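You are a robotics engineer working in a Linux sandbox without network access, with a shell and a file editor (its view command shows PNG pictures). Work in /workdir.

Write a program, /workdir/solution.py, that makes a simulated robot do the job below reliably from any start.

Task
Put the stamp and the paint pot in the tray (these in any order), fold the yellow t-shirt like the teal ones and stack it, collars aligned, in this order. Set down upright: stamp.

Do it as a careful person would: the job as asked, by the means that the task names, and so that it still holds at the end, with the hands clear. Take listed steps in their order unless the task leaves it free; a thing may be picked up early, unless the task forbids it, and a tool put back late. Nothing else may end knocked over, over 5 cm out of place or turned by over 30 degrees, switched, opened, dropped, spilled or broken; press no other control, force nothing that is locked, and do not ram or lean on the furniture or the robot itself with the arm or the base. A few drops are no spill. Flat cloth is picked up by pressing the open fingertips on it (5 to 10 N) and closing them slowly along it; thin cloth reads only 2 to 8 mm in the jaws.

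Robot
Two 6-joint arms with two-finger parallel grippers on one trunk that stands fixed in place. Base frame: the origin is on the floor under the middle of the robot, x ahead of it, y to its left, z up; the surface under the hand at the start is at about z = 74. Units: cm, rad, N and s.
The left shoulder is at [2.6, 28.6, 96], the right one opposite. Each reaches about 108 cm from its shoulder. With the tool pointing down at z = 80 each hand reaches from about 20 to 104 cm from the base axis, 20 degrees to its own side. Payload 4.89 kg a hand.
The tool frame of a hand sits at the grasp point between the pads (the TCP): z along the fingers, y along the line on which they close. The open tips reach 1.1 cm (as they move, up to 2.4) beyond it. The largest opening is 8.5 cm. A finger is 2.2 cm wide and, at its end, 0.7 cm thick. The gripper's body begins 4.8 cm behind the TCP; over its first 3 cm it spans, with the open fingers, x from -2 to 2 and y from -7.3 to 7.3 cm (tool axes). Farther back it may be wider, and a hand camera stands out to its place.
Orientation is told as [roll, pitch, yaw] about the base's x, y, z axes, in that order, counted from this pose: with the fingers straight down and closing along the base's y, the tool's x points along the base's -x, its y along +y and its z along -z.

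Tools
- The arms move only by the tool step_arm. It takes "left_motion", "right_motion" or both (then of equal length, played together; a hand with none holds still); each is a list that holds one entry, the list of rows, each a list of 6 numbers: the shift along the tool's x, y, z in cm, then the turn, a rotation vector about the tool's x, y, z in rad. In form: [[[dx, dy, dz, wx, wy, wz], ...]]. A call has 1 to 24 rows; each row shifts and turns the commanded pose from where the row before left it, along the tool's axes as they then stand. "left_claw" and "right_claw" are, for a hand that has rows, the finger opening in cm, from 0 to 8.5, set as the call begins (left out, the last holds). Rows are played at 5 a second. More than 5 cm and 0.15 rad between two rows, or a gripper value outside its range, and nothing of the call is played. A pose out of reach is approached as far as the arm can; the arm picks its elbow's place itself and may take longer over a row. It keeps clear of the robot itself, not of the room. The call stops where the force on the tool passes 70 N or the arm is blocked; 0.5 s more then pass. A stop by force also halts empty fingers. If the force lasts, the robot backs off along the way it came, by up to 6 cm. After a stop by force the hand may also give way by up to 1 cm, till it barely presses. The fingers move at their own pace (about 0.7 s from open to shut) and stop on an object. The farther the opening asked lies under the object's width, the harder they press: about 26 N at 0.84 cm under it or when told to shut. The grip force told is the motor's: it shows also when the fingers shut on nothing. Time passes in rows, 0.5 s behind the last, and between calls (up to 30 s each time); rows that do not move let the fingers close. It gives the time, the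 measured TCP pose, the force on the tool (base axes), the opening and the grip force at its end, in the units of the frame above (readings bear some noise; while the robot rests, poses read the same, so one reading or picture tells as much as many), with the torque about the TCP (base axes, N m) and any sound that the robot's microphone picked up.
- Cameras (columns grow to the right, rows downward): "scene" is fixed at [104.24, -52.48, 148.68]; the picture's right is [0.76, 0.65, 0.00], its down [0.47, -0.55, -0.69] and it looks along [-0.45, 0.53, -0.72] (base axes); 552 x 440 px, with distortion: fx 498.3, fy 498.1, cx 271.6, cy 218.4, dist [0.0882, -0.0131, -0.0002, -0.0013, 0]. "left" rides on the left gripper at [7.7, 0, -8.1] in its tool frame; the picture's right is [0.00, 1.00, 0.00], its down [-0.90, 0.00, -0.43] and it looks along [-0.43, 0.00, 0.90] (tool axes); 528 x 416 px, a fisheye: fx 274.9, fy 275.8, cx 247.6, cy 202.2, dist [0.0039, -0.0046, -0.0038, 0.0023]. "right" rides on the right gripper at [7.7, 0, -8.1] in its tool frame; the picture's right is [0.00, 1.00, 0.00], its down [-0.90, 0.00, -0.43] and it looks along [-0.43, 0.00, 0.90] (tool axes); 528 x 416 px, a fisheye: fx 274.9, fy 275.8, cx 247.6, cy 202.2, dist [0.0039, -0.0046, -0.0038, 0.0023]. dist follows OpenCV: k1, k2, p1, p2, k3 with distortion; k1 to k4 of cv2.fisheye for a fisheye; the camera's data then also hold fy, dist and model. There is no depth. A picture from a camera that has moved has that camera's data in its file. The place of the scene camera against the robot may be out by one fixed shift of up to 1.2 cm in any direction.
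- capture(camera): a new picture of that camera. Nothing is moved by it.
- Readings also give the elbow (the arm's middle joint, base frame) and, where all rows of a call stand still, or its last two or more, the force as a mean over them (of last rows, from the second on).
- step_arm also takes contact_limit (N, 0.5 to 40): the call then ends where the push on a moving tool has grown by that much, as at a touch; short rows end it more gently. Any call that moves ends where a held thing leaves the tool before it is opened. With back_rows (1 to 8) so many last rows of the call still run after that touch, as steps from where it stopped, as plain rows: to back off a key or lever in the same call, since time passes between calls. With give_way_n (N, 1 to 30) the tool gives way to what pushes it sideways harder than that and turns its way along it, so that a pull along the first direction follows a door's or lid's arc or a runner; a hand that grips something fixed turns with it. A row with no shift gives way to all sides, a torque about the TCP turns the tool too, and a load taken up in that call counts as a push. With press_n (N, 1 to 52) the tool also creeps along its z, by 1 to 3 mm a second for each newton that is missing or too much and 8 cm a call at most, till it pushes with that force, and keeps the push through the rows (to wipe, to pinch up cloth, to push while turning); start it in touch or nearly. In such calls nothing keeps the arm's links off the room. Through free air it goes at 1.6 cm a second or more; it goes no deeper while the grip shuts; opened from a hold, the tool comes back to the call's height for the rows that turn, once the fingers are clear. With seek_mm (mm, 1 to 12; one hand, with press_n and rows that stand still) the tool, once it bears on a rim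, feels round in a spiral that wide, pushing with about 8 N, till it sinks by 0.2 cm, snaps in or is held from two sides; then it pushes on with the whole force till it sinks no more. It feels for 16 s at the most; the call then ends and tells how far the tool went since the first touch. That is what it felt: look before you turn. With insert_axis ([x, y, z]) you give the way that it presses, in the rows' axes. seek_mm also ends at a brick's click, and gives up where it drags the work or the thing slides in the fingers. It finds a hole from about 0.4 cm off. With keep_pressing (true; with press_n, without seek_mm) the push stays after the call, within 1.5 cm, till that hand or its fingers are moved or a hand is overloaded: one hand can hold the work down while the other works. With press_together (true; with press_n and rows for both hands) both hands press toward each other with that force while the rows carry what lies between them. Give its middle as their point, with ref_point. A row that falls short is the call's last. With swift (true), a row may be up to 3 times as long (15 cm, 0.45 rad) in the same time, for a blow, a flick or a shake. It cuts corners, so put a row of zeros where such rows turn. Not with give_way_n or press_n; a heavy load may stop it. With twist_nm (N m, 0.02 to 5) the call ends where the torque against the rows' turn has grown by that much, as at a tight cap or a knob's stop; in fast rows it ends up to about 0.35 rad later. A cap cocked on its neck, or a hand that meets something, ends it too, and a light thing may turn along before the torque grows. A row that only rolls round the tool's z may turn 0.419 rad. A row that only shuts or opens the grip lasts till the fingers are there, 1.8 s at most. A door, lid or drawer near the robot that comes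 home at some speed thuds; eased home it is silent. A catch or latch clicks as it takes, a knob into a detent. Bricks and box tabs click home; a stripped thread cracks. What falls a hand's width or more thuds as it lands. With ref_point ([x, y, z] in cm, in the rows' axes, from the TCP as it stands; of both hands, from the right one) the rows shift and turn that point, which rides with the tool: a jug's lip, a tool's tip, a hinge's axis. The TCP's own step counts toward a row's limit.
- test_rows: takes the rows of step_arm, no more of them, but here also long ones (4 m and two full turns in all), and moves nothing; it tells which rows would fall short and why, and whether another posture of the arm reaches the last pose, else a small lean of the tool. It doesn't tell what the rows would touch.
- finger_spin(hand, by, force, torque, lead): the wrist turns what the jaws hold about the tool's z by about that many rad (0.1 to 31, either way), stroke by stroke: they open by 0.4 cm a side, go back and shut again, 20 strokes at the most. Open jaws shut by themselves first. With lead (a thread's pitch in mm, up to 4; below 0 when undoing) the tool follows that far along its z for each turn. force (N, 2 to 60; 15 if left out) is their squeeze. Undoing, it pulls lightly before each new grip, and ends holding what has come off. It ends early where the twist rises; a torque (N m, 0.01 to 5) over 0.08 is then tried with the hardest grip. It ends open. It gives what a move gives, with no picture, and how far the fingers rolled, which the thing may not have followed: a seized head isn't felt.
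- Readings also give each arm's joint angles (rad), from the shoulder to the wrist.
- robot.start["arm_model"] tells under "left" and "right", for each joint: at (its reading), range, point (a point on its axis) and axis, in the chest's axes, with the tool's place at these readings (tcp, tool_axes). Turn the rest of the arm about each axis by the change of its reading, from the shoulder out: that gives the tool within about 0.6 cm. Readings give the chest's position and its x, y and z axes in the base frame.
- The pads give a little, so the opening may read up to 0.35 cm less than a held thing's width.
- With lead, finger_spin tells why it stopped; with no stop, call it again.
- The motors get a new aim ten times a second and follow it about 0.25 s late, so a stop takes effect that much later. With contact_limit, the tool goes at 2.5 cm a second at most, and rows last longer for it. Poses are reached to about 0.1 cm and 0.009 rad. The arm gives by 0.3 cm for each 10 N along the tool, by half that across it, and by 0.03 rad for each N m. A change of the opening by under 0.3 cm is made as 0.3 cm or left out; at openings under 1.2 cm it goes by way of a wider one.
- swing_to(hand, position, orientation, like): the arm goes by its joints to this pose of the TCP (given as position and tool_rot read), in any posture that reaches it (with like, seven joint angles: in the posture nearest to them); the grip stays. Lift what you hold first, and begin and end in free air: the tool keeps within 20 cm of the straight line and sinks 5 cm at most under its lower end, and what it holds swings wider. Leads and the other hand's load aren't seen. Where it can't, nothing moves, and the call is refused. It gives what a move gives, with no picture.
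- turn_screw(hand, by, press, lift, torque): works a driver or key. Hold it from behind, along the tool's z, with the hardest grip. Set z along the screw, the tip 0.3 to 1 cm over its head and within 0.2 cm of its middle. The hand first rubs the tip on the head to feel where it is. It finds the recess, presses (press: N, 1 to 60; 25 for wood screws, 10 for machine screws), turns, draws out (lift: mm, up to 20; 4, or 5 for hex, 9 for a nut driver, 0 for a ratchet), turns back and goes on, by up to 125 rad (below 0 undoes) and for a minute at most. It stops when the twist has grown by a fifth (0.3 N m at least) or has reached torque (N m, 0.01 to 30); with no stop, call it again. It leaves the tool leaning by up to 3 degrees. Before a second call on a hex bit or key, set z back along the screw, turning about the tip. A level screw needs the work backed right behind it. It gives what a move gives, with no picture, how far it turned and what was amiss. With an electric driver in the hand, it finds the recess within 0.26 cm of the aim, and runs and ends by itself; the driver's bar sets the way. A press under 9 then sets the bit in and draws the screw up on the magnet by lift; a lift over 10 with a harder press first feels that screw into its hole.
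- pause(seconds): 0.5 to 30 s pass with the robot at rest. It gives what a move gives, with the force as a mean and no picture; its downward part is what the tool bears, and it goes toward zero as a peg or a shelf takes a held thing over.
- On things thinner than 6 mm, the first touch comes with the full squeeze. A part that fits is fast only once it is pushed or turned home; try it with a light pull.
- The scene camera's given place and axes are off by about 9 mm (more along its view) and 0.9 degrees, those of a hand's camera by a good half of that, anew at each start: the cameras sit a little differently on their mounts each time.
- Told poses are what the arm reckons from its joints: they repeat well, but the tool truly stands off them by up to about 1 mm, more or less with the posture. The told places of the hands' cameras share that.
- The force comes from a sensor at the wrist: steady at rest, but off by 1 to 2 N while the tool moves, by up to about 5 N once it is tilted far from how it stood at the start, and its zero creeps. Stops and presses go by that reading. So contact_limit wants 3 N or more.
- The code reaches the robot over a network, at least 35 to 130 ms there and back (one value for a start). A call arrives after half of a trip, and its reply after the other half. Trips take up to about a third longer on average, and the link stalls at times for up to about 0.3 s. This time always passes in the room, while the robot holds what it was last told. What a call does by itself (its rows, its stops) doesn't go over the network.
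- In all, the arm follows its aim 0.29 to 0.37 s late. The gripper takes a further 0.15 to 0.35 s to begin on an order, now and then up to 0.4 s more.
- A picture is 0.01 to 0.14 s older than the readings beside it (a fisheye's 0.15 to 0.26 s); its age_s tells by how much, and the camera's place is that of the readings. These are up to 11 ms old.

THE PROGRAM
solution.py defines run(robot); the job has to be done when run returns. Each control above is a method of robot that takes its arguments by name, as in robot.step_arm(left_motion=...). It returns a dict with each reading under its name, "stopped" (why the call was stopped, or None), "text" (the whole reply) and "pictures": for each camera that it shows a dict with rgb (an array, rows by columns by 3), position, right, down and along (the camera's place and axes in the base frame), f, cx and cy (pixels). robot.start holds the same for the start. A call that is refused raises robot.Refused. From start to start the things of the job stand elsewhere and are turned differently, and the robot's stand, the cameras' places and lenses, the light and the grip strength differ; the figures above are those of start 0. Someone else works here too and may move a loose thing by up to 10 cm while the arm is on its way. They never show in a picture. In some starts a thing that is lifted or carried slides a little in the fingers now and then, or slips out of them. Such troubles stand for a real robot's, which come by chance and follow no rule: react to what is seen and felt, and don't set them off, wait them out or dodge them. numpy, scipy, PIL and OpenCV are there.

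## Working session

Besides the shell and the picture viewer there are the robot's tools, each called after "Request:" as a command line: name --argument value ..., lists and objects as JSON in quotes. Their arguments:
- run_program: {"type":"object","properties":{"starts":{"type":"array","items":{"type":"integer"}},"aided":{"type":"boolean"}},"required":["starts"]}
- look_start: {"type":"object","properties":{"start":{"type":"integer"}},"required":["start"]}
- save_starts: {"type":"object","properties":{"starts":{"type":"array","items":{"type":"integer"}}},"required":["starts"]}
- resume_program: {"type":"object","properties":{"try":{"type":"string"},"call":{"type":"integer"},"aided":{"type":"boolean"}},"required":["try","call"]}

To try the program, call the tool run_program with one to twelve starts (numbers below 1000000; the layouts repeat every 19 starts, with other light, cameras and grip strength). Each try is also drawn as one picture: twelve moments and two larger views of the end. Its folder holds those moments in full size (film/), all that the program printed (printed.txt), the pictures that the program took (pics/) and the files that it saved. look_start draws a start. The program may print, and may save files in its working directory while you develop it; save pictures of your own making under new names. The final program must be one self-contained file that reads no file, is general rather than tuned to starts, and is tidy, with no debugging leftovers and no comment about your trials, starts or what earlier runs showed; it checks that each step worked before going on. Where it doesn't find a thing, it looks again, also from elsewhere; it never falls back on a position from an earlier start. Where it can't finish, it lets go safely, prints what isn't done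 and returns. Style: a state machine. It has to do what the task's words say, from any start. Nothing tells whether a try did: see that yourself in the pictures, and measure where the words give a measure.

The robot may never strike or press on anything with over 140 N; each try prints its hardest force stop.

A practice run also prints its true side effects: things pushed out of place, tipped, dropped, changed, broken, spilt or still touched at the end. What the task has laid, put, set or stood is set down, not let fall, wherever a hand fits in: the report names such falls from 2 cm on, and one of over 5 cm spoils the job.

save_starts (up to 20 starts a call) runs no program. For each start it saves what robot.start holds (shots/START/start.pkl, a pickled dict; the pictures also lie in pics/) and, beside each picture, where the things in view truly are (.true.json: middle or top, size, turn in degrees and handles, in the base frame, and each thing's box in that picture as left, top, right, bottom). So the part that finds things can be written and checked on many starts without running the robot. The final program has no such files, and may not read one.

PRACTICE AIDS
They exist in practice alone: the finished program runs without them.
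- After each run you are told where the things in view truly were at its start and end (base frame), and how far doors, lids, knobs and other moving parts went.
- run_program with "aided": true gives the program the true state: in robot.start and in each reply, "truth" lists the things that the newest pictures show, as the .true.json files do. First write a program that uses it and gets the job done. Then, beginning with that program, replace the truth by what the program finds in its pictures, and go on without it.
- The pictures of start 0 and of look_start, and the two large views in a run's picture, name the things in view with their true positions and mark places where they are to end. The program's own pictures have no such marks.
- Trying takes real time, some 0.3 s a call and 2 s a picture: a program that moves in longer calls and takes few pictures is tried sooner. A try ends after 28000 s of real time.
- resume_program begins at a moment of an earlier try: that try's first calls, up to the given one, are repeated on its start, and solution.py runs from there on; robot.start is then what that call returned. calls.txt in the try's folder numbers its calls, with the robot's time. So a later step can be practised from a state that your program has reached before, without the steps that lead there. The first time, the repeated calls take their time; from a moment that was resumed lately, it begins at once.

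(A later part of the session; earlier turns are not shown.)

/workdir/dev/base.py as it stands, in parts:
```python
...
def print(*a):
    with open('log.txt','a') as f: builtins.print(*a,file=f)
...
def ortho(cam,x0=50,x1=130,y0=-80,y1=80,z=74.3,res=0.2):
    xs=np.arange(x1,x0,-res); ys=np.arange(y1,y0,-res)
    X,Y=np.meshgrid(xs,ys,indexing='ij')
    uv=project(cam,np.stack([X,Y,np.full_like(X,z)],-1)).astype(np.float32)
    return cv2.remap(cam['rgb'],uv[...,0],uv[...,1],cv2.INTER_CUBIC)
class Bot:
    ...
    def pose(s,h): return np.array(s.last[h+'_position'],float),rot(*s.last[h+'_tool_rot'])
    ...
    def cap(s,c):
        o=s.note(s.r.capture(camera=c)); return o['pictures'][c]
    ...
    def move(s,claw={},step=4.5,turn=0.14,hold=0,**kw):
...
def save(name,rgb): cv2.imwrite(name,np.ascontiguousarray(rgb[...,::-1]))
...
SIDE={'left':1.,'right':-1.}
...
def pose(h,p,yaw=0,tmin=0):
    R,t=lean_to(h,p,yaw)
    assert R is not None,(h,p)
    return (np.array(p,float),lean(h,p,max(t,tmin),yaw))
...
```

View /workdir/viz/a.png

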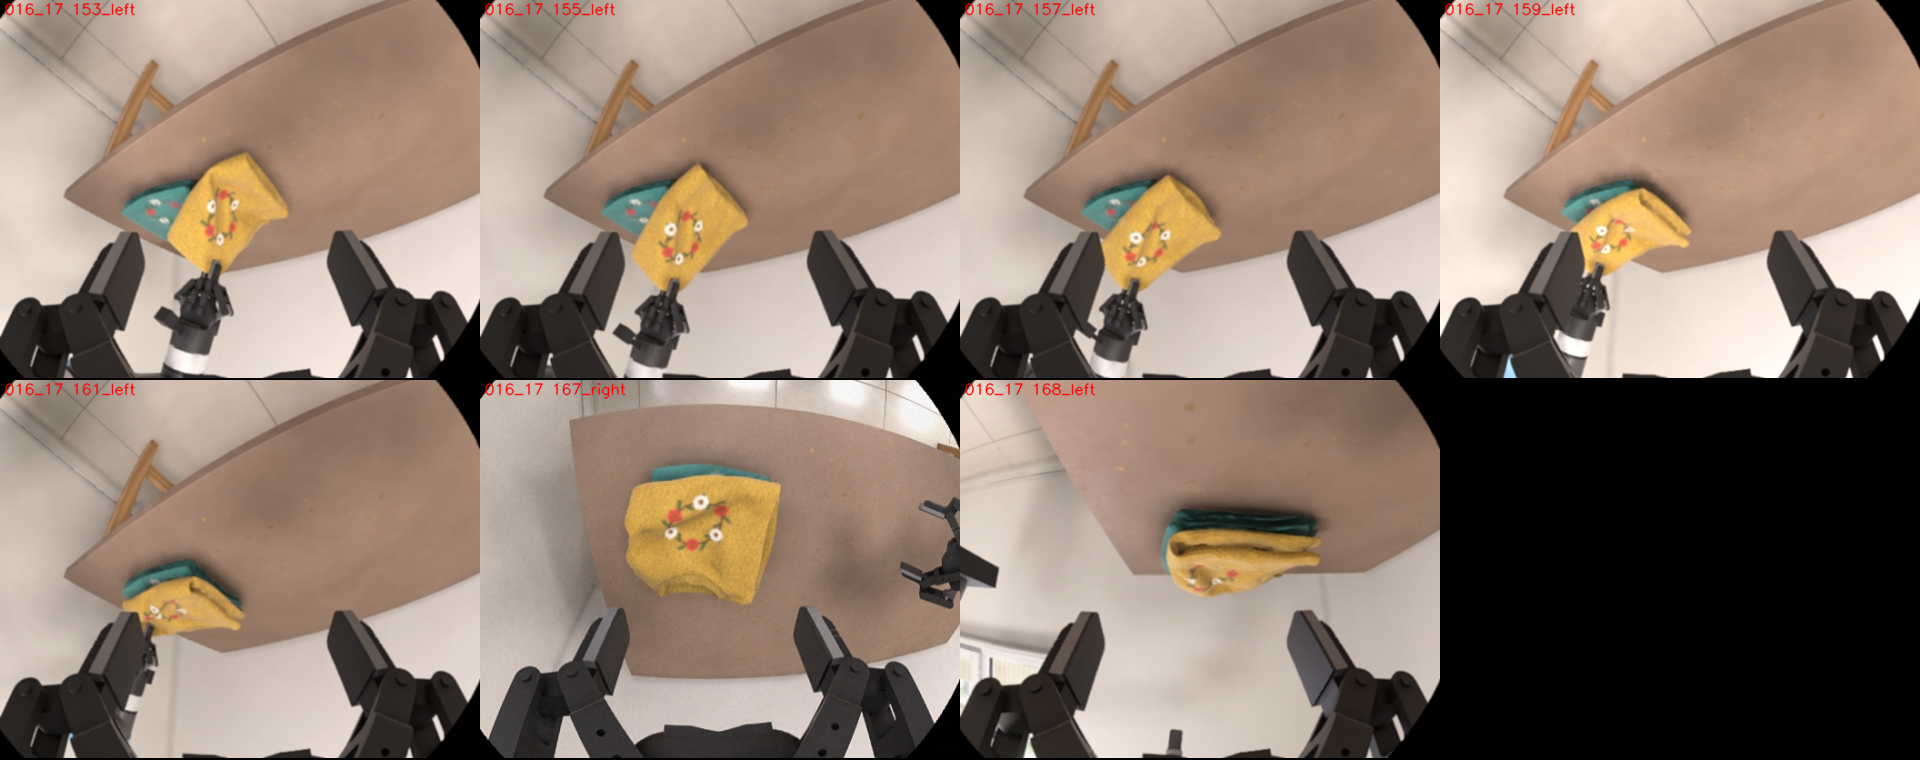

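```bash
cd /workdir; cat > dev/layouts.py <<'E'
import json,glob,numpy as np,cv2
def things(s):
    T={}
    for f in sorted(glob.glob(f'/workdir/shots/{s}/pics/*.true.json')):
        for t in json.load(open(f))['things']:
            if 'centre' in t:
                n=t['name']
                if 'teal' in n: n='top' if t['centre'][2]>76 else 'low'
                T[n]=t
    return T
EDGE={**{s:57.3 for s in(1,2,3,4,5,7,8,12,16,17)},**{s:62.3 for s in(0,6,9,10,15,18)},**{s:67.3 for s in(11,13,14)}}
if __name__=='__main__':
    ims=[]
    for s in range(19):
        T=things(s); im=np.full((240,540,3),255,np.uint8); P=lambda p:(int((90-p[1])*3),int((130-p[0])*3))
        cv2.line(im,P((EDGE[s],90)),P((EDGE[s],-90)),(0,0,0)); cv2.line(im,P((50,0)),P((130,0)),(200,200,200))
        for sd in(1,-1):
            for r in(92.5,105): cv2.circle(im,P((6,42*sd)),int(r*3),(200,200,255) if r>100 else (200,255,200))
        out=f'{s:2} e{EDGE[s]:.0f}'
        for n,col in(('tray',(128,128,128)),('low',(128,128,0)),('top',(160,160,0))):
            if n not in T: continue
            t=T[n]; a=np.radians(t['yaw']); u=np.array([np.cos(a),np.sin(a)]); v=np.array([-u[1],u[0]]); c=np.array(t['centre'][:2])
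            cs=np.array([c+i*u*t['size'][0]/2+j*v*t['size'][1]/2 for i,j in((1,1),(1,-1),(-1,-1),(-1,1))])
            cv2.polylines(im,[np.array([P(p) for p in cs])],True,col,2)
            if n!='low': out+=f" {n} {c} {t['yaw']+90:4.0f} y[{cs[:,1].min():.0f},{cs[:,1].max():.0f}] x[{cs[:,0].min():.0f},{cs[:,0].max():.0f}]"
            if n=='top': out+=f" lead reach {np.linalg.norm(c+11*u-[6,-42]):.0f} corners {np.linalg.norm(cs-[6,-42],axis=1).round()}"
        for n,col,r in(('stamp',(0,100,200),2.6),('paint pot',(0,0,255),2.2),('yellow t-shirt',(0,200,220),11)):
            if n in T: cv2.circle(im,P(T[n]['centre']),int(r*3),col,2)
        cv2.putText(im,str(s),(4,16),0,.6,(0,0,0)); cv2.rectangle(im,(0,0),(539,239),(0,0,0)); ims.append(im); print(out)
    ims.append(im*0); cv2.imwrite('/workdir/viz/a.png',np.vstack([np.hstack(ims[i:i+4]) for i in range(0,20,4)]))
E
python3 dev/layouts.py
```

```text
 0 e62 tray [77.3 10.6]    5 y[4,17] x[67,87] top [ 87.2 -50.3]   30 y[-66,-35] x[71,103] lead reach 89 corners [98. 80. 65. 87.]
 1 e57
 2 e57 tray [76. 22.]    0 y[16,28] x[66,86]
 3 e57 tray [76. 42.]    0 y[36,48] x[66,86] top [ 77.5 -34.8]   13 y[-48,-22] x[63,92] lead reach 74 corners [86. 62. 59. 84.]
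 4 e57 tray [76. 62.]    0 y[56,68] x[66,86] top [ 86.1 -17.2]   20 y[-31,-3] x[71,101] lead reach 85 corners [97. 73. 72. 96.]
 5 e57 tray [76. 22.]    0 y[16,28] x[66,86] top [ 75.1 -56.6]    8 y[-69,-44] x[62,89] lead reach 75 corners [86. 64. 56. 80.]
 6 e62
 7 e57 tray [76. 22.]    0 y[16,28] x[66,86] top [ 73.7 -54.2]   -3 y[-66,-43] x[61,86] lead reach 71 corners [83. 59. 56. 80.]
 8 e57 tray [76. 32.]    0 y[26,38] x[66,86] top [ 81.3 -42. ]   10 y[-55,-29] x[67,95] lead reach 78 corners [90. 66. 62. 86.]
 9 e62 tray [81. 32.]    0 y[26,38] x[72,90]
10 e62 tray [81. 42.]    0 y[36,48] x[72,90]
11 e67
12 e57 tray [83.2 18.1]  244 y[7,29] x[74,92] top [ 90.5 -41.4]   -8 y[-54,-29] x[77,104] lead reach 84 corners [96. 71. 75. 99.]
13 e67 tray [86. 32.]    0 y[26,38] x[76,96] top [ 97.1 -43.6]   -2 y[-55,-32] x[85,110] lead reach 92 corners [104.  79.  80. 104.]
14 e67 tray [86. 37.]    0 y[32,42] x[76,96] top [ 91.6 -42.9]   -2 y[-54,-32] x[79,104] lead reach 86 corners [98. 74. 74. 99.]
15 e62
16 e57 tray [79.1 20.8]  169 y[14,28] x[69,89]
17 e57 tray [76. 42.]    0 y[36,48] x[66,86] top [ 79.5 -36.1]   -4 y[-48,-25] x[67,92] lead reach 73 corners [85. 61. 64. 88.]
18 e62 tray [81. 37.]    0 y[32,42] x[72,90]
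```

View /workdir/viz/a.png

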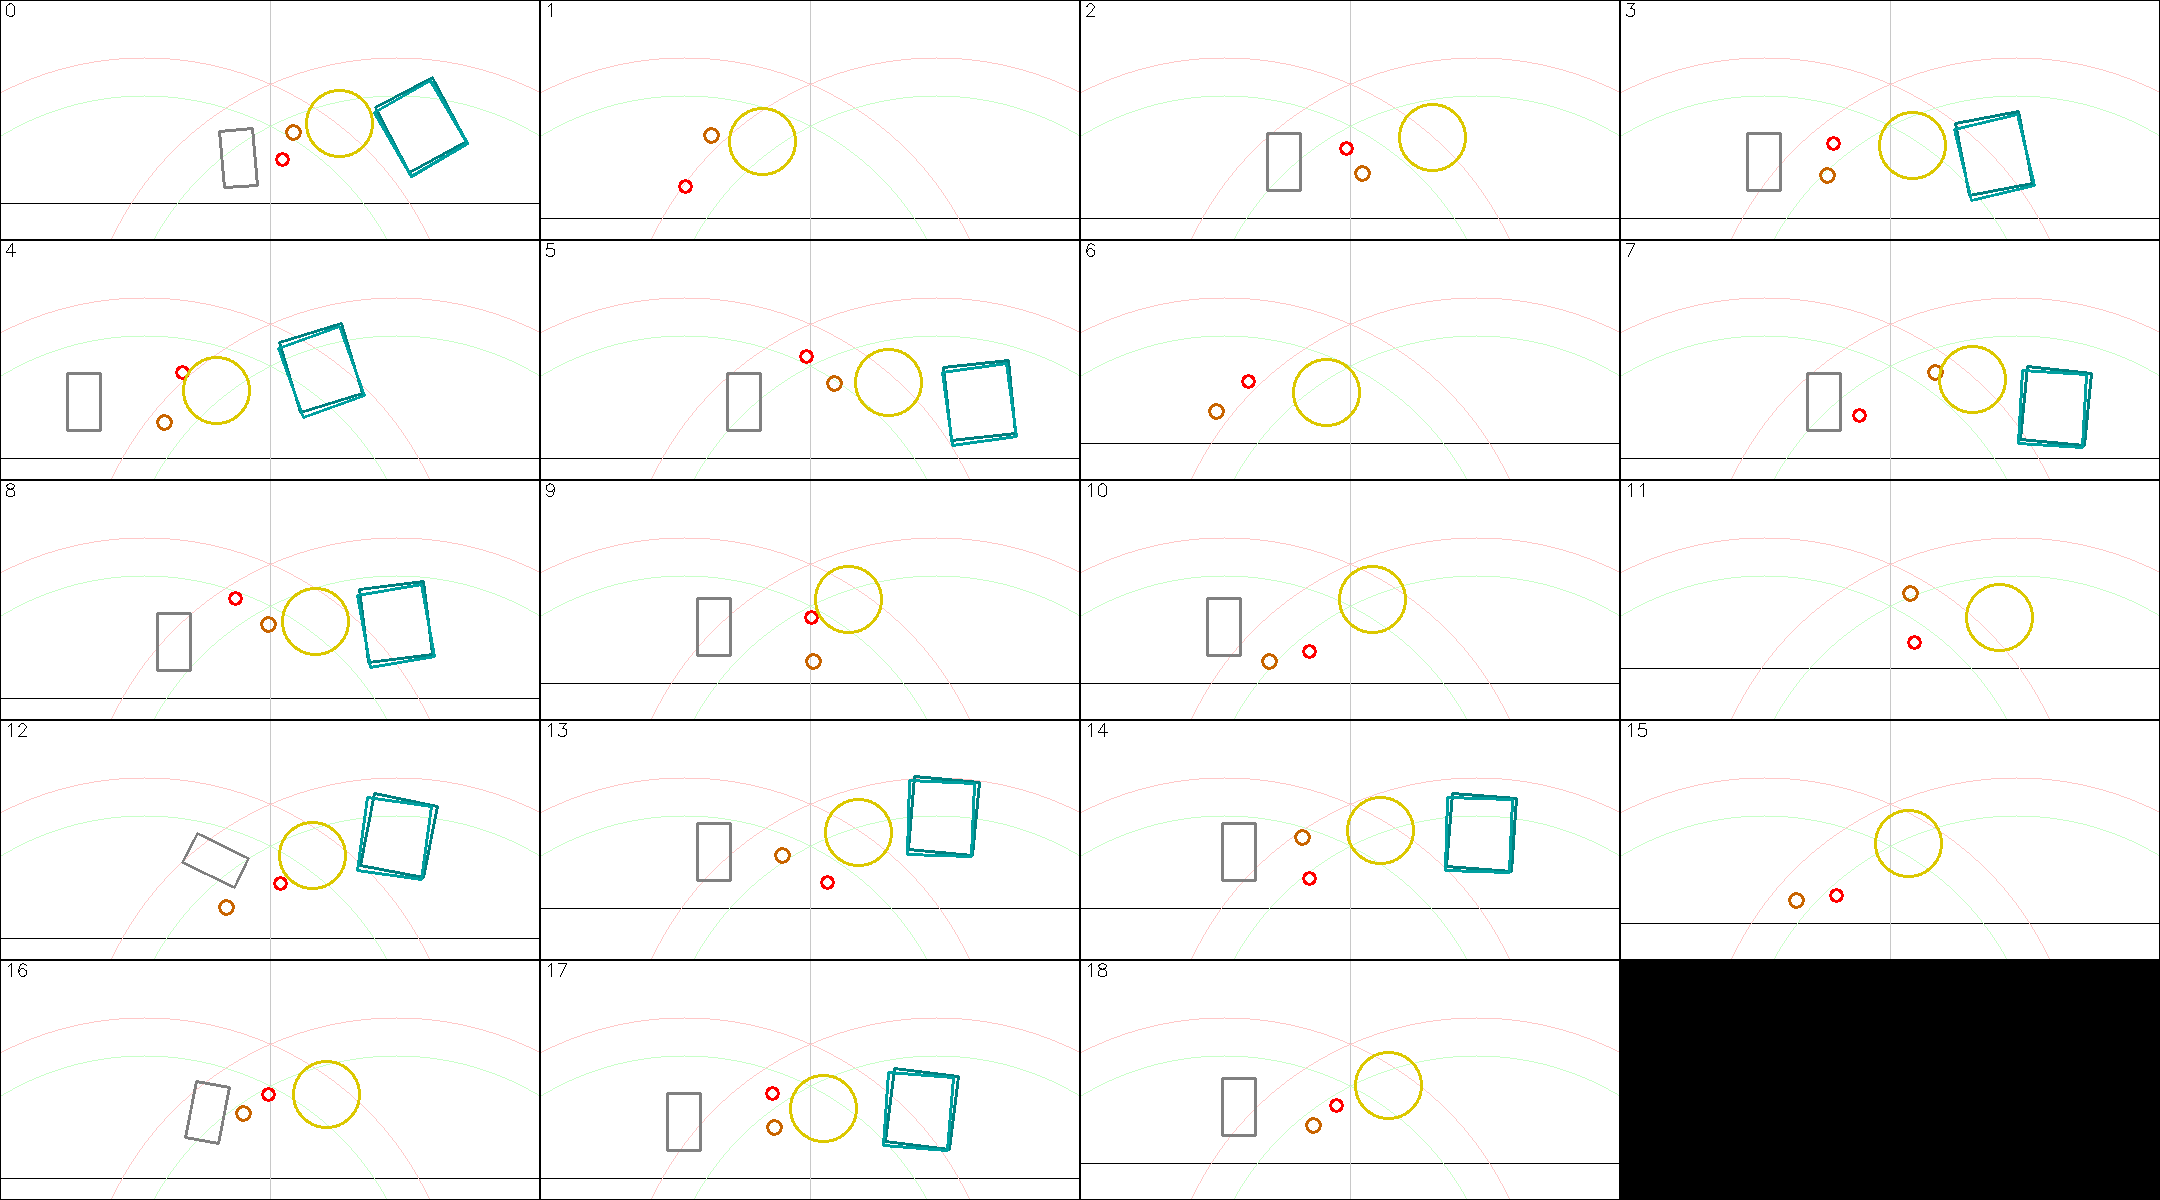

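```bash
cd /workdir; cat > /tmp/e.py <<'E'
import pickle
def run(robot):
    b=Bot(robot); D=[]
    for c in SIDE: D.append((c,robot.start['pictures'][c],b.pose(c),b.truth))
    for x,y,z,yaw,t in((66,28,124,0,0.1),(78,52,116,-1.3,0.1),(76,20,116,1.3,0.1),(60,48,114,0,0.15)):
        b.move(claw={h:8.5 for h in SIDE},hold=1,**{h:pose(h,(x,SIDE[h]*y,z),SIDE[h]*yaw,t) for h in SIDE})
        for c in SIDE:
            p=b.cap(c); D.append((c,p,b.pose(c),b.truth))
    pickle.dump(D,open('survey.pkl','wb'))
E
cat dev/base.py /tmp/e.py > solution.py
```

```text
(no output)
```

Request:
run_program --starts '[0,1,2,3,4,5,6,7,8,9]' --aided true

```text
start 0: the program ran to its end; ended at 14 s after 12 calls; force stops 0; side effects: none; picture: runs/017_start0/film.png
truly, at the start (base frame, cm): stamp middle [85.9, -7.9, 77.1], turned 109.0 degrees; tray top [77.3, 10.6, 74.4], turned -85.0 degrees; paint pot middle [76.7, -4.3, 76.7], turned 123.0 degrees; yellow t-shirt middle [88.8, -23.2, 77.0], its own corners (two of the hem, then the upper outer ends) [[81.1, -21.0, 74.2], [87.6, -26.1, 74.5], [87.4, -31.8, 74.1], [83.5, -14.2, 74.1]], the middle of its top edge [98.7, -25.9, 74.9], 18% lying open; tray middle [77.3, 10.6, 75.1], turned -85.0 degrees; folded teal t-shirt middle [87.2, -50.3, 77.1], turned -60.0 degrees; folded teal t-shirt middle [88.4, -50.4, 75.0], turned -62.0 degrees
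truly, at the end (base frame, cm): stamp middle [85.9, -7.9, 77.1], turned 109.0 degrees; tray top [77.3, 10.6, 74.4], turned -85.0 degrees; paint pot middle [76.7, -4.3, 76.7], turned 123.0 degrees; yellow t-shirt middle [88.8, -23.2, 77.0], its own corners (two of the hem, then the upper outer ends) [[81.1, -21.0, 74.2], [87.6, -26.1, 74.5], [87.4, -31.8, 74.1], [83.5, -14.2, 74.1]], the middle of its top edge [98.7, -25.9, 74.9], 18% lying open

start 1: the program ran to its end; ended at 15 s after 12 calls; force stops 0; side effects: none; picture: runs/017_start1/film.png
truly, at the start (base frame, cm): stamp middle [84.9, 32.8, 77.1], turned 99.0 degrees; tray top [76.0, 62.0, 74.4], turned -90.0 degrees; paint pot middle [68.0, 41.4, 76.7], turned 71.0 degrees; yellow t-shirt middle [82.8, 15.7, 77.0], its own corners (two of the hem, then the upper outer ends) [[74.9, 14.4, 74.2], [82.9, 12.6, 74.5], [85.1, 7.4, 74.1], [74.1, 21.6, 74.1]], the middle of its top edge [92.8, 17.4, 74.9], 18% lying open
truly, at the end (base frame, cm): stamp middle [84.9, 32.8, 77.1], turned 99.0 degrees; tray top [76.0, 62.0, 74.4], turned -90.0 degrees; paint pot middle [68.0, 41.4, 76.7], turned 71.0 degrees; yellow t-shirt middle [82.8, 15.7, 77.0], its own corners (two of the hem, then the upper outer ends) [[74.9, 14.4, 74.2], [82.9, 12.6, 74.5], [85.1, 7.4, 74.1], [74.1, 21.6, 74.1]], the middle of its top edge [92.8, 17.4, 74.9], 18% lying open; tray middle [76.0, 62.0, 75.1], turned -90.0 degrees

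start 2: the program ran to its end; ended at 14 s after 12 calls; force stops 0; side effects: none; picture: runs/017_start2/film.png
truly, at the start (base frame, cm): stamp middle [72.3, -4.1, 77.1], turned -27.0 degrees; tray top [76.0, 22.0, 74.4], turned -90.0 degrees; paint pot middle [80.4, 1.3, 76.7], turned -103.0 degrees; yellow t-shirt middle [84.1, -27.5, 77.0], its own corners (two of the hem, then the upper outer ends) [[76.2, -26.0, 74.2], [83.2, -30.4, 74.5], [83.5, -36.1, 74.1], [78.0, -19.0, 74.1]], the middle of its top edge [94.2, -29.3, 74.9], 18% lying open; tray middle [76.0, 22.0, 75.1], turned -90.0 degrees
truly, at the end (base frame, cm): stamp middle [72.3, -4.1, 77.1], turned -27.0 degrees; tray top [76.0, 22.0, 74.4], turned -90.0 degrees; paint pot middle [80.4, 1.3, 76.7], turned -103.0 degrees; yellow t-shirt middle [84.1, -27.5, 77.0], its own corners (two of the hem, then the upper outer ends) [[76.2, -26.0, 74.2], [83.2, -30.4, 74.5], [83.5, -36.1, 74.1], [78.0, -19.0, 74.1]], the middle of its top edge [94.2, -29.3, 74.9], 18% lying open; folded teal t-shirt middle [82.1, -54.5, 77.1], turned -85.0 degrees

start 3: the program ran to its end; ended at 13 s after 12 calls; force stops 0; side effects: none; picture: runs/017_start3/film.png
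truly, at the start (base frame, cm): stamp middle [71.4, 20.8, 77.1], turned -14.0 degrees; tray top [76.0, 42.0, 74.4], turned -90.0 degrees; paint pot middle [82.2, 19.0, 76.7], turned 34.0 degrees; yellow t-shirt middle [81.6, -7.6, 77.0], its own corners (two of the hem, then the upper outer ends) [[74.0, -4.9, 74.2], [80.3, -10.4, 74.5], [79.8, -16.0, 74.1], [76.8, 1.7, 74.1]], the middle of its top edge [91.3, -10.8, 74.9], 18% lying open; tray middle [76.0, 42.0, 75.1], turned -90.0 degrees; folded teal t-shirt middle [77.5, -34.8, 77.1], turned -77.0 degrees; folded teal t-shirt middle [78.9, -34.6, 75.0], turned -79.0 degrees
truly, at the end (base frame, cm): stamp middle [71.4, 20.8, 77.1], turned -14.0 degrees; tray top [76.0, 42.0, 74.4], turned -90.0 degrees; paint pot middle [82.2, 19.0, 76.7], turned 34.0 degrees; yellow t-shirt middle [81.6, -7.6, 77.0], its own corners (two of the hem, then the upper outer ends) [[74.0, -4.9, 74.2], [80.3, -10.4, 74.5], [79.8, -16.0, 74.1], [76.8, 1.7, 74.1]], the middle of its top edge [91.3, -10.8, 74.9], 18% lying open; tray middle [76.0, 42.0, 75.1], turned -90.0 degrees; folded teal t-shirt middle [77.5, -34.8, 77.1], turned -77.0 degrees

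start 4: the program ran to its end; ended at 14 s after 12 calls; force stops 0; side effects: none; picture: runs/017_start4/film.png
truly, at the start (base frame, cm): stamp middle [69.2, 35.3, 77.1], turned 154.0 degrees; tray top [76.0, 62.0, 74.4], turned -90.0 degrees; paint pot middle [85.9, 29.3, 76.7], turned -48.0 degrees; yellow t-shirt middle [79.9, 18.0, 77.0], its own corners (two of the hem, then the upper outer ends) [[72.2, 20.3, 74.2], [78.7, 15.2, 74.5], [78.4, 9.5, 74.1], [74.7, 27.1, 74.1]], the middle of its top edge [89.7, 15.2, 74.9], 18% lying open; folded teal t-shirt middle [86.1, -17.2, 77.1], turned -70.0 degrees; tray middle [76.0, 62.0, 75.1], turned -90.0 degrees; folded teal t-shirt middle [87.4, -17.0, 75.0], turned -73.0 degrees
truly, at the end (base frame, cm): stamp middle [69.2, 35.3, 77.1], turned 154.0 degrees; tray top [76.0, 62.0, 74.4], turned -90.0 degrees; paint pot middle [85.9, 29.3, 76.7], turned -48.0 degrees; yellow t-shirt middle [79.9, 18.0, 77.0], its own corners (two of the hem, then the upper outer ends) [[72.2, 20.3, 74.2], [78.7, 15.2, 74.5], [78.4, 9.5, 74.1], [74.7, 27.1, 74.1]], the middle of its top edge [89.7, 15.2, 74.9], 18% lying open; tray middle [76.0, 62.0, 75.1], turned -90.0 degrees

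start 5: the program ran to its end; ended at 13 s after 12 calls; force stops 0; side effects: none; picture: runs/017_start5/film.png
truly, at the start (base frame, cm): stamp middle [82.2, -8.1, 77.1], turned 162.0 degrees; tray top [76.0, 22.0, 74.4], turned -90.0 degrees; paint pot middle [91.1, 1.3, 76.7], turned -12.0 degrees; yellow t-shirt middle [82.6, -26.3, 77.0], its own corners (two of the hem, then the upper outer ends) [[74.7, -25.2, 74.2], [81.9, -29.3, 74.4], [82.5, -35.0, 74.1], [76.0, -18.2, 74.1]], the middle of its top edge [92.8, -27.5, 74.9], 18% lying open; folded teal t-shirt middle [75.1, -56.6, 77.1], turned -82.0 degrees; folded teal t-shirt middle [76.5, -56.6, 75.0], turned -84.0 degrees; tray middle [76.0, 22.0, 75.1], turned -90.0 degrees
truly, at the end (base frame, cm): stamp middle [82.2, -8.1, 77.1], turned 162.0 degrees; tray top [76.0, 22.0, 74.4], turned -90.0 degrees; paint pot middle [91.1, 1.3, 76.7], turned -12.0 degrees; yellow t-shirt middle [82.6, -26.3, 77.0], its own corners (two of the hem, then the upper outer ends) [[74.7, -25.2, 74.2], [81.9, -29.3, 74.4], [82.5, -35.0, 74.1], [76.0, -18.2, 74.1]], the middle of its top edge [92.8, -27.5, 74.9], 18% lying open; folded teal t-shirt middle [75.1, -56.6, 77.1], turned -82.0 degrees; folded teal t-shirt middle [76.5, -56.6, 75.0], turned -84.0 degrees

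start 6: the program ran to its end; ended at 14 s after 12 calls; force stops 0; side effects: none; picture: runs/017_start6/film.png
truly, at the start (base frame, cm): stamp middle [72.9, 44.6, 77.1], turned -134.0 degrees; tray top [81.0, 57.0, 74.4], turned -90.0 degrees; paint pot middle [82.7, 34.0, 76.7], turned -6.0 degrees; yellow t-shirt middle [79.2, 8.0, 77.0], its own corners (two of the hem, then the upper outer ends) [[72.2, 12.0, 74.2], [77.4, 5.5, 74.5], [75.9, 0.1, 74.1], [76.2, 18.1, 74.1]], the middle of its top edge [88.2, 3.1, 74.9], 18% lying open
truly, at the end (base frame, cm): stamp middle [72.9, 44.6, 77.1], turned -134.0 degrees; tray top [81.0, 57.0, 74.4], turned -90.0 degrees; paint pot middle [82.7, 34.0, 76.7], turned -6.0 degrees; yellow t-shirt middle [79.2, 8.0, 77.0], its own corners (two of the hem, then the upper outer ends) [[72.2, 12.0, 74.2], [77.4, 5.5, 74.5], [75.9, 0.1, 74.1], [76.2, 18.1, 74.1]], the middle of its top edge [88.2, 3.1, 74.9], 18% lying open

start 7: the program ran to its end; ended at 14 s after 12 calls; force stops 0; side effects: none; picture: runs/017_start7/film.png
truly, at the start (base frame, cm): stamp middle [85.9, -15.2, 77.1], turned 71.0 degrees; tray top [76.0, 22.0, 74.4], turned -90.0 degrees; paint pot middle [71.6, 10.1, 76.7], turned -93.0 degrees; yellow t-shirt middle [83.5, -27.4, 77.0], its own corners (two of the hem, then the upper outer ends) [[75.4, -27.4, 74.2], [83.1, -30.5, 74.5], [84.4, -36.0, 74.1], [75.9, -20.2, 74.1]], the middle of its top edge [93.7, -27.3, 74.9], 18% lying open; folded teal t-shirt middle [73.7, -54.2, 77.1], turned -93.0 degrees; tray middle [76.0, 22.0, 75.1], turned -90.0 degrees; folded teal t-shirt middle [74.6, -55.3, 75.0], turned -96.0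 degrees
truly, at the end (base frame, cm): stamp middle [85.9, -15.2, 77.1], turned 71.0 degrees; tray top [76.0, 22.0, 74.4], turned -90.0 degrees; paint pot middle [71.6, 10.1, 76.7], turned -93.0 degrees; yellow t-shirt middle [83.5, -27.4, 77.0], its own corners (two of the hem, then the upper outer ends) [[75.4, -27.4, 74.2], [83.1, -30.5, 74.5], [84.4, -36.0, 74.1], [75.9, -20.2, 74.1]], the middle of its top edge [93.7, -27.3, 74.9], 18% lying open; folded teal t-shirt middle [73.7, -54.2, 77.1], turned -93.0 degrees; folded teal t-shirt middle [74.6, -55.3, 75.0], turned -96.0 degrees

start 8: the program ran to its end; ended at 13 s after 12 calls; force stops 0; side effects: none; picture: runs/017_start8/film.png
truly, at the start (base frame, cm): stamp middle [81.9, 0.5, 77.1], turned -34.0 degrees; tray top [76.0, 32.0, 74.4], turned -90.0 degrees; paint pot middle [90.4, 11.4, 76.7], turned -148.0 degrees; yellow t-shirt middle [83.0, -15.1, 77.0], its own corners (two of the hem, then the upper outer ends) [[75.0, -15.7, 74.2], [82.9, -18.1, 74.5], [84.7, -23.5, 74.1], [74.8, -8.5, 74.1]], the middle of its top edge [93.1, -14.1, 74.9], 17% lying open; tray middle [76.0, 32.0, 75.1], turned -90.0 degrees; folded teal t-shirt middle [81.3, -42.0, 77.1], turned -80.0 degrees; folded teal t-shirt middle [82.7, -41.9, 75.0], turned -83.0 degrees
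truly, at the end (base frame, cm): stamp middle [81.9, 0.5, 77.1], turned -34.0 degrees; tray top [76.0, 32.0, 74.4], turned -90.0 degrees; paint pot middle [90.4, 11.4, 76.7], turned -148.0 degrees; yellow t-shirt middle [83.0, -15.1, 77.0], its own corners (two of the hem, then the upper outer ends) [[75.0, -15.7, 74.2], [82.9, -18.1, 74.5], [84.7, -23.5, 74.1], [74.8, -8.5, 74.1]], the middle of its top edge [93.1, -14.1, 74.9], 17% lying open; folded teal t-shirt middle [81.3, -42.0, 77.1], turned -80.0 degrees

start 9: the program ran to its end; ended at 14 s after 12 calls; force stops 0; side effects: none; picture: runs/017_start9/film.png
truly, at the start (base frame, cm): stamp middle [69.6, -1.1, 77.1], turned -84.0 degrees; tray top [81.0, 32.0, 74.4], turned -90.0 degrees; paint pot middle [84.2, -0.5, 76.7], turned 88.0 degrees; yellow t-shirt middle [90.2, -12.8, 77.0], its own corners (two of the hem, then the upper outer ends) [[83.5, -8.2, 74.2], [88.1, -15.1, 74.5], [86.1, -20.5, 74.1], [88.1, -2.5, 74.1]], the middle of its top edge [98.6, -18.5, 74.9], 17% lying open; tray middle [81.0, 32.0, 75.1], turned -90.0 degrees
truly, at the end (base frame, cm): stamp middle [69.6, -1.1, 77.1], turned -84.0 degrees; tray top [81.0, 32.0, 74.4], turned -90.0 degrees; paint pot middle [84.2, -0.5, 76.7], turned 88.0 degrees; yellow t-shirt middle [90.2, -12.8, 77.0], its own corners (two of the hem, then the upper outer ends) [[83.5, -8.2, 74.2], [88.1, -15.1, 74.5], [86.1, -20.5, 74.1], [88.1, -2.5, 74.1]], the middle of its top edge [98.6, -18.5, 74.9], 17% lying open
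```

```bash
cd /workdir; ls -la --time-style=full-iso runs/*/survey.pkl | awk '{print $7,$9}'; cat runs/*_start1/log.txt | cut -c1-200
```

```text
17:54:18.220503409 runs/017_start0/survey.pkl
17:54:53.320501833 runs/017_start1/survey.pkl
17:54:16.416503490 runs/017_start2/survey.pkl
17:54:52.954136092 runs/017_start3/survey.pkl
17:54:52.636501863 runs/017_start4/survey.pkl
17:54:15.124503548 runs/017_start5/survey.pkl
17:54:54.284501789 runs/017_start6/survey.pkl
17:54:14.840503561 runs/017_start7/survey.pkl
17:54:19.004503374 runs/017_start8/survey.pkl
17:54:16.136503503 runs/017_start9/survey.pkl
  [3.0 +3.0s real 2.0] l [65.96, 28.0, 123.94] F[-0.6, 0.5, -0.1] gap 8.53 gf 0.1 r [65.92, -27.95, 124.01] F[-0.1, 0.4, 0.5] gap 8.53 gf 0.0 
  [6.2 +3.2s real 2.0] l [78.01, 52.0, 115.98] F[-0.7, 0.0, 0.0] gap 8.53 gf 0.1 r [77.91, -52.03, 116.03] F[0.3, 0.6, 0.2] gap 8.53 gf 0.2 
  [11.2 +5.0s real 3.4] l [76.0, 19.99, 115.97] F[-0.4, 0.2, 0.2] gap 8.53 gf 0.1 r [76.0, -20.0, 116.05] F[0.3, -0.2, 0.2] gap 8.53 gf 0.0 
  [14.4 +3.2s real 2.7] l [60.0, 47.95, 113.97] F[-0.3, 0.0, -0.1] gap 8.53 gf 0.0 r [59.87, -47.96, 114.07] F[0.3, 0.0, 0.3] gap 8.53 gf 0.1 
```

Request:
run_program --starts '[10,11,12,13,14,15,16,17,18]' --aided true

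```text
start 10: the program ran to its end; ended at 13 s after 12 calls; force stops 0; side effects: none; picture: runs/018_start10/film.png
truly, at the start (base frame, cm): stamp middle [69.5, 26.8, 77.1], turned 125.0 degrees; tray top [81.0, 42.0, 74.4], turned -90.0 degrees; paint pot middle [72.9, 13.6, 76.7], turned 120.0 degrees; yellow t-shirt middle [90.2, -7.4, 77.0], its own corners (two of the hem, then the upper outer ends) [[82.7, -4.6, 74.2], [88.8, -10.1, 74.5], [88.2, -15.8, 74.1], [85.6, 2.0, 74.1]], the middle of its top edge [99.8, -10.8, 74.9], 18% lying open; tray middle [81.0, 42.0, 75.1], turned -90.0 degrees
truly, at the end (base frame, cm): stamp middle [69.5, 26.8, 77.1], turned 125.0 degrees; tray top [81.0, 42.0, 74.4], turned -90.0 degrees; paint pot middle [72.9, 13.6, 76.7], turned 120.0 degrees; yellow t-shirt middle [90.2, -7.4, 77.0], its own corners (two of the hem, then the upper outer ends) [[82.7, -4.6, 74.2], [88.8, -10.1, 74.5], [88.2, -15.8, 74.1], [85.6, 2.0, 74.1]], the middle of its top edge [99.8, -10.8, 74.9], 18% lying open

start 11: the program ran to its end; ended at 13 s after 12 calls; force stops 0; side effects: none; picture: runs/018_start11/film.png
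truly, at the start (base frame, cm): stamp middle [92.1, -6.8, 77.1], turned 45.0 degrees; tray top [86.0, 12.0, 74.4], turned -90.0 degrees; paint pot middle [75.9, -8.3, 76.7], turned 167.0 degrees; yellow t-shirt middle [84.3, -36.4, 77.0], its own corners (two of the hem, then the upper outer ends) [[77.4, -32.3, 74.2], [82.5, -38.8, 74.5], [80.9, -44.3, 74.1], [81.4, -26.3, 74.1]], the middle of its top edge [93.2, -41.4, 74.9], 18% lying open
truly, at the end (base frame, cm): stamp middle [92.1, -6.8, 77.1], turned 45.0 degrees; tray top [86.0, 12.0, 74.4], turned -90.0 degrees; paint pot middle [75.9, -8.3, 76.7], turned 167.0 degrees; yellow t-shirt middle [84.3, -36.4, 77.0], its own corners (two of the hem, then the upper outer ends) [[77.4, -32.3, 74.2], [82.5, -38.8, 74.5], [80.9, -44.3, 74.1], [81.4, -26.3, 74.1]], the middle of its top edge [93.2, -41.4, 74.9], 18% lying open

start 12: the program ran to its end; ended at 13 s after 12 calls; force stops 0; side effects: none; picture: runs/018_start12/film.png
truly, at the start (base frame, cm): stamp middle [67.4, 14.4, 77.1], turned -126.0 degrees; tray top [83.2, 18.1, 74.4], turned 154.0 degrees; paint pot middle [75.5, -3.5, 76.7], turned 86.0 degrees; yellow t-shirt middle [84.9, -14.1, 77.0], its own corners (two of the hem, then the upper outer ends) [[77.2, -11.6, 74.2], [83.6, -16.9, 74.5], [83.1, -22.6, 74.1], [79.9, -4.9, 74.1]], the middle of its top edge [94.6, -17.1, 74.9], 17% lying open; folded teal t-shirt middle [90.5, -41.4, 77.1], turned -98.0 degrees; folded teal t-shirt middle [91.4, -43.0, 75.0], turned -101.0 degrees; tray middle [83.2, 18.1, 75.1], turned 154.0 degrees
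truly, at the end (base frame, cm): stamp middle [67.4, 14.4, 77.1], turned -126.0 degrees; tray top [83.2, 18.1, 74.4], turned 154.0 degrees; paint pot middle [75.5, -3.5, 76.7], turned 86.0 degrees; yellow t-shirt middle [84.9, -14.1, 77.0], its own corners (two of the hem, then the upper outer ends) [[77.2, -11.6, 74.2], [83.6, -16.9, 74.5], [83.1, -22.6, 74.1], [79.9, -4.9, 74.1]], the middle of its top edge [94.6, -17.1, 74.9], 17% lying open

start 13: the program ran to its end; ended at 13 s after 12 calls; force stops 0; side effects: none; picture: runs/018_start13/film.png
truly, at the start (base frame, cm): stamp middle [85.0, 9.2, 77.1], turned -30.0 degrees; tray top [86.0, 32.0, 74.4], turned -90.0 degrees; paint pot middle [76.0, -5.7, 76.7], turned -142.0 degrees; yellow t-shirt middle [92.5, -16.2, 77.0], its own corners (two of the hem, then the upper outer ends) [[85.9, -11.6, 74.2], [90.4, -18.5, 74.5], [88.4, -23.8, 74.1], [90.3, -5.9, 74.1]], the middle of its top edge [100.9, -21.9, 74.9], 18% lying open; tray middle [86.0, 32.0, 75.1], turned -90.0 degrees; folded teal t-shirt middle [97.1, -43.6, 77.1], turned -92.0 degrees; folded teal t-shirt middle [98.0, -44.6, 75.0], turned -95.0 degrees
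truly, at the end (base frame, cm): stamp middle [85.0, 9.2, 77.1], turned -30.0 degrees; tray top [86.0, 32.0, 74.4], turned -90.0 degrees; paint pot middle [76.0, -5.7, 76.7], turned -142.0 degrees; yellow t-shirt middle [92.5, -16.2, 77.0], its own corners (two of the hem, then the upper outer ends) [[85.9, -11.6, 74.2], [90.4, -18.5, 74.5], [88.4, -23.8, 74.1], [90.3, -5.9, 74.1]], the middle of its top edge [100.9, -21.9, 74.9], 18% lying open

start 14: the program ran to its end; ended at 14 s after 12 calls; force stops 0; side effects: none; picture: runs/018_start14/film.png
truly, at the start (base frame, cm): stamp middle [90.9, 16.0, 77.1], turned 140.0 degrees; tray top [86.0, 37.0, 74.4], turned -90.0 degrees; paint pot middle [77.1, 13.4, 76.7], turned -137.0 degrees; yellow t-shirt middle [93.1, -10.1, 77.0], its own corners (two of the hem, then the upper outer ends) [[86.1, -6.2, 74.2], [91.3, -12.6, 74.5], [89.9, -18.1, 74.1], [89.9, -0.1, 74.1]], the middle of its top edge [102.1, -14.9, 74.9], 17% lying open; tray middle [86.0, 37.0, 75.1], turned -90.0 degrees; folded teal t-shirt middle [91.6, -42.9, 77.1], turned -92.0 degrees; folded teal t-shirt middle [92.5, -43.9, 75.0], turned -94.0 degrees
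truly, at the end (base frame, cm): stamp middle [90.9, 16.0, 77.1], turned 140.0 degrees; tray top [86.0, 37.0, 74.4], turned -90.0 degrees; paint pot middle [77.1, 13.4, 76.7], turned -137.0 degrees; yellow t-shirt middle [93.1, -10.1, 77.0], its own corners (two of the hem, then the upper outer ends) [[86.1, -6.2, 74.2], [91.3, -12.6, 74.5], [89.9, -18.1, 74.1], [89.9, -0.1, 74.1]], the middle of its top edge [102.1, -14.9, 74.9], 17% lying open

start 15: the program ran to its end; ended at 13 s after 12 calls; force stops 0; side effects: none; picture: runs/018_start15/film.png
truly, at the start (base frame, cm): stamp middle [69.9, 31.3, 77.1], turned -113.0 degrees; tray top [87.7, 22.7, 74.4], turned 13.0 degrees; paint pot middle [71.6, 18.0, 76.7], turned -120.0 degrees; yellow t-shirt middle [88.7, -6.3, 77.0], its own corners (two of the hem, then the upper outer ends) [[82.2, -1.5, 74.2], [86.5, -8.5, 74.5], [84.3, -13.8, 74.1], [86.9, 4.1, 74.1]], the middle of its top edge [96.9, -12.3, 74.9], 18% lying open
truly, at the end (base frame, cm): stamp middle [69.9, 31.3, 77.1], turned -113.0 degrees; tray top [87.7, 22.7, 74.4], turned 13.0 degrees; paint pot middle [71.6, 18.0, 76.7], turned -120.0 degrees; yellow t-shirt middle [88.7, -6.3, 77.0], its own corners (two of the hem, then the upper outer ends) [[82.2, -1.5, 74.2], [86.5, -8.5, 74.5], [84.3, -13.8, 74.1], [86.9, 4.1, 74.1]], the middle of its top edge [96.9, -12.3, 74.9], 18% lying open; folded teal t-shirt middle [82.3, -38.5, 77.1], turned -64.0 degrees

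start 16: the program ran to its end; ended at 13 s after 12 calls; force stops 0; side effects: none; picture: runs/018_start16/film.png
truly, at the start (base frame, cm): stamp middle [78.8, 8.8, 77.1], turned 14.0 degrees; tray top [79.1, 20.8, 74.4], turned 79.0 degrees; paint pot middle [85.1, 0.6, 76.7], turned 70.0 degrees; yellow t-shirt middle [85.2, -18.9, 77.0], its own corners (two of the hem, then the upper outer ends) [[77.5, -16.9, 74.2], [84.1, -21.8, 74.5], [84.0, -27.5, 74.1], [79.7, -10.0, 74.1]], the middle of its top edge [95.1, -21.4, 74.9], 18% lying open; tray middle [79.1, 20.8, 75.1], turned 79.0 degrees
truly, at the end (base frame, cm): stamp middle [78.8, 8.8, 77.1], turned 14.0 degrees; tray top [79.1, 20.8, 74.4], turned 79.0 degrees; paint pot middle [85.1, 0.6, 76.7], turned 70.0 degrees; yellow t-shirt middle [85.2, -18.9, 77.0], its own corners (two of the hem, then the upper outer ends) [[77.5, -16.9, 74.2], [84.1, -21.8, 74.5], [84.0, -27.5, 74.1], [79.7, -10.0, 74.1]], the middle of its top edge [95.1, -21.4, 74.9], 18% lying open

start 17: the program ran to its end; ended at 13 s after 12 calls; force stops 0; side effects: none; picture: runs/018_start17/film.png
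truly, at the start (base frame, cm): stamp middle [74.1, 12.0, 77.1], turned 46.0 degrees; tray top [76.0, 42.0, 74.4], turned -90.0 degrees; paint pot middle [85.6, 12.4, 76.7], turned 37.0 degrees; yellow t-shirt middle [80.4, -4.4, 77.0], its own corners (two of the hem, then the upper outer ends) [[72.8, -2.0, 74.2], [79.2, -7.2, 74.5], [78.8, -12.9, 74.1], [75.4, 4.8, 74.1]], the middle of its top edge [90.2, -7.4, 74.9], 18% lying open; tray middle [76.0, 42.0, 75.1], turned -90.0 degrees; folded teal t-shirt middle [79.5, -36.1, 77.1], turned -94.0 degrees; folded teal t-shirt middle [80.4, -37.3, 75.0], turned -97.0 degrees
truly, at the end (base frame, cm): stamp middle [74.1, 12.0, 77.1], turned 46.0 degrees; tray top [76.0, 42.0, 74.4], turned -90.0 degrees; paint pot middle [85.6, 12.4, 76.7], turned 37.0 degrees; yellow t-shirt middle [80.4, -4.4, 77.0], its own corners (two of the hem, then the upper outer ends) [[72.8, -2.0, 74.2], [79.2, -7.2, 74.5], [78.8, -12.9, 74.1], [75.4, 4.8, 74.1]], the middle of its top edge [90.2, -7.4, 74.9], 18% lying open; tray middle [76.0, 42.0, 75.1], turned -90.0 degrees; folded teal t-shirt middle [79.5, -36.1, 77.1], turned -94.0 degrees

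start 18: the program ran to its end; ended at 14 s after 12 calls; force stops 0; side effects: none; picture: runs/018_start18/film.png
truly, at the start (base frame, cm): stamp middle [74.7, 12.2, 77.1], turned -119.0 degrees; tray top [81.0, 37.0, 74.4], turned -90.0 degrees; paint pot middle [81.4, 4.4, 76.7], turned -168.0 degrees; yellow t-shirt middle [88.3, -12.9, 77.0], its own corners (two of the hem, then the upper outer ends) [[80.9, -9.7, 74.2], [86.8, -15.5, 74.5], [85.9, -21.1, 74.1], [84.1, -3.2, 74.1]], the middle of its top edge [97.8, -16.7, 74.9], 18% lying open; tray middle [81.0, 37.0, 75.1], turned -90.0 degrees
truly, at the end (base frame, cm): stamp middle [74.7, 12.2, 77.1], turned -119.0 degrees; tray top [81.0, 37.0, 74.4], turned -90.0 degrees; paint pot middle [81.4, 4.4, 76.7], turned -168.0 degrees; yellow t-shirt middle [88.3, -12.9, 77.0], its own corners (two of the hem, then the upper outer ends) [[80.9, -9.7, 74.2], [86.8, -15.5, 74.5], [85.9, -21.1, 74.1], [84.1, -3.2, 74.1]], the middle of its top edge [97.8, -16.7, 74.9], 18% lying open
```

```bash
cd /workdir; mkdir -p data; for s in $(seq 0 18); do cp $(ls runs/01[78]_start$s/survey.pkl) data/s$s.pkl; done; cat > /tmp/v.py <<'E'
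import pickle,sys,numpy as np,cv2
sys.path.insert(0,'/workdir/dev'); from base import *
import builtins; print=builtins.print
ims=[]
for s in range(19):
    D=pickle.load(open(f'/workdir/data/s{s}.pkl','rb')); T={}
    for c,p,po,tr in D:
        for t in tr:
            if 'centre' in t: T[t['name'] if 'teal' not in t['name'] else 'top' if t['centre'][2]>76 else 'low']=t
    pickle.dump(T,open(f'/workdir/data/t{s}.pkl','wb'))
    print(s,'tray',T['tray']['centre'][:2],T['tray']['yaw'],'top',T['top']['centre'][:2],T['top']['yaw']+90)
    a=ortho(D[2][1],50,135,0,105,74.3,0.42); b=ortho(D[3][1],50,135,-105,0,74.3,0.42); im=np.hstack([a,b]); cv2.putText(im,str(s),(4,16),0,.6,(255,0,0)); ims.append(im)
ims.append(im*0); save('/workdir/viz/a.png',np.vstack([np.hstack(ims[i:i+4]) for i in range(0,20,4)]))
E
python3 /tmp/v.py
```

```text
0 tray [77.3, 10.6] -85.0 top [87.2, -50.3] 30.0
1 tray [76.0, 62.0] -90.0 top [89.0, -15.5] -20.0
2 tray [76.0, 22.0] -90.0 top [82.1, -54.5] 5.0
3 tray [76.0, 42.0] -90.0 top [77.5, -34.8] 13.0
4 tray [76.0, 62.0] -90.0 top [86.1, -17.2] 20.0
5 tray [76.0, 22.0] -90.0 top [75.1, -56.6] 8.0
6 tray [81.0, 57.0] -90.0 top [79.8, -19.4] 10.0
7 tray [76.0, 22.0] -90.0 top [73.7, -54.2] -3.0
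8 tray [76.0, 32.0] -90.0 top [81.3, -42.0] 10.0
9 tray [81.0, 32.0] -90.0 top [92.1, -45.4] -26.0
10 tray [81.0, 42.0] -90.0 top [84.4, -35.6] -13.0
11 tray [86.0, 12.0] -90.0 top [87.0, -66.7] 4.0
12 tray [83.2, 18.1] 154.0 top [90.5, -41.4] -8.0
13 tray [86.0, 32.0] -90.0 top [97.1, -43.6] -2.0
14 tray [86.0, 37.0] -90.0 top [91.6, -42.9] -2.0
15 tray [87.7, 22.7] 13.0 top [82.3, -38.5] 26.0
16 tray [79.1, 20.8] 79.0 top [85.6, -42.7] -5.0
17 tray [76.0, 42.0] -90.0 top [79.5, -36.1] -4.0
18 tray [81.0, 37.0] -90.0 top [85.1, -38.0] 17.0
```

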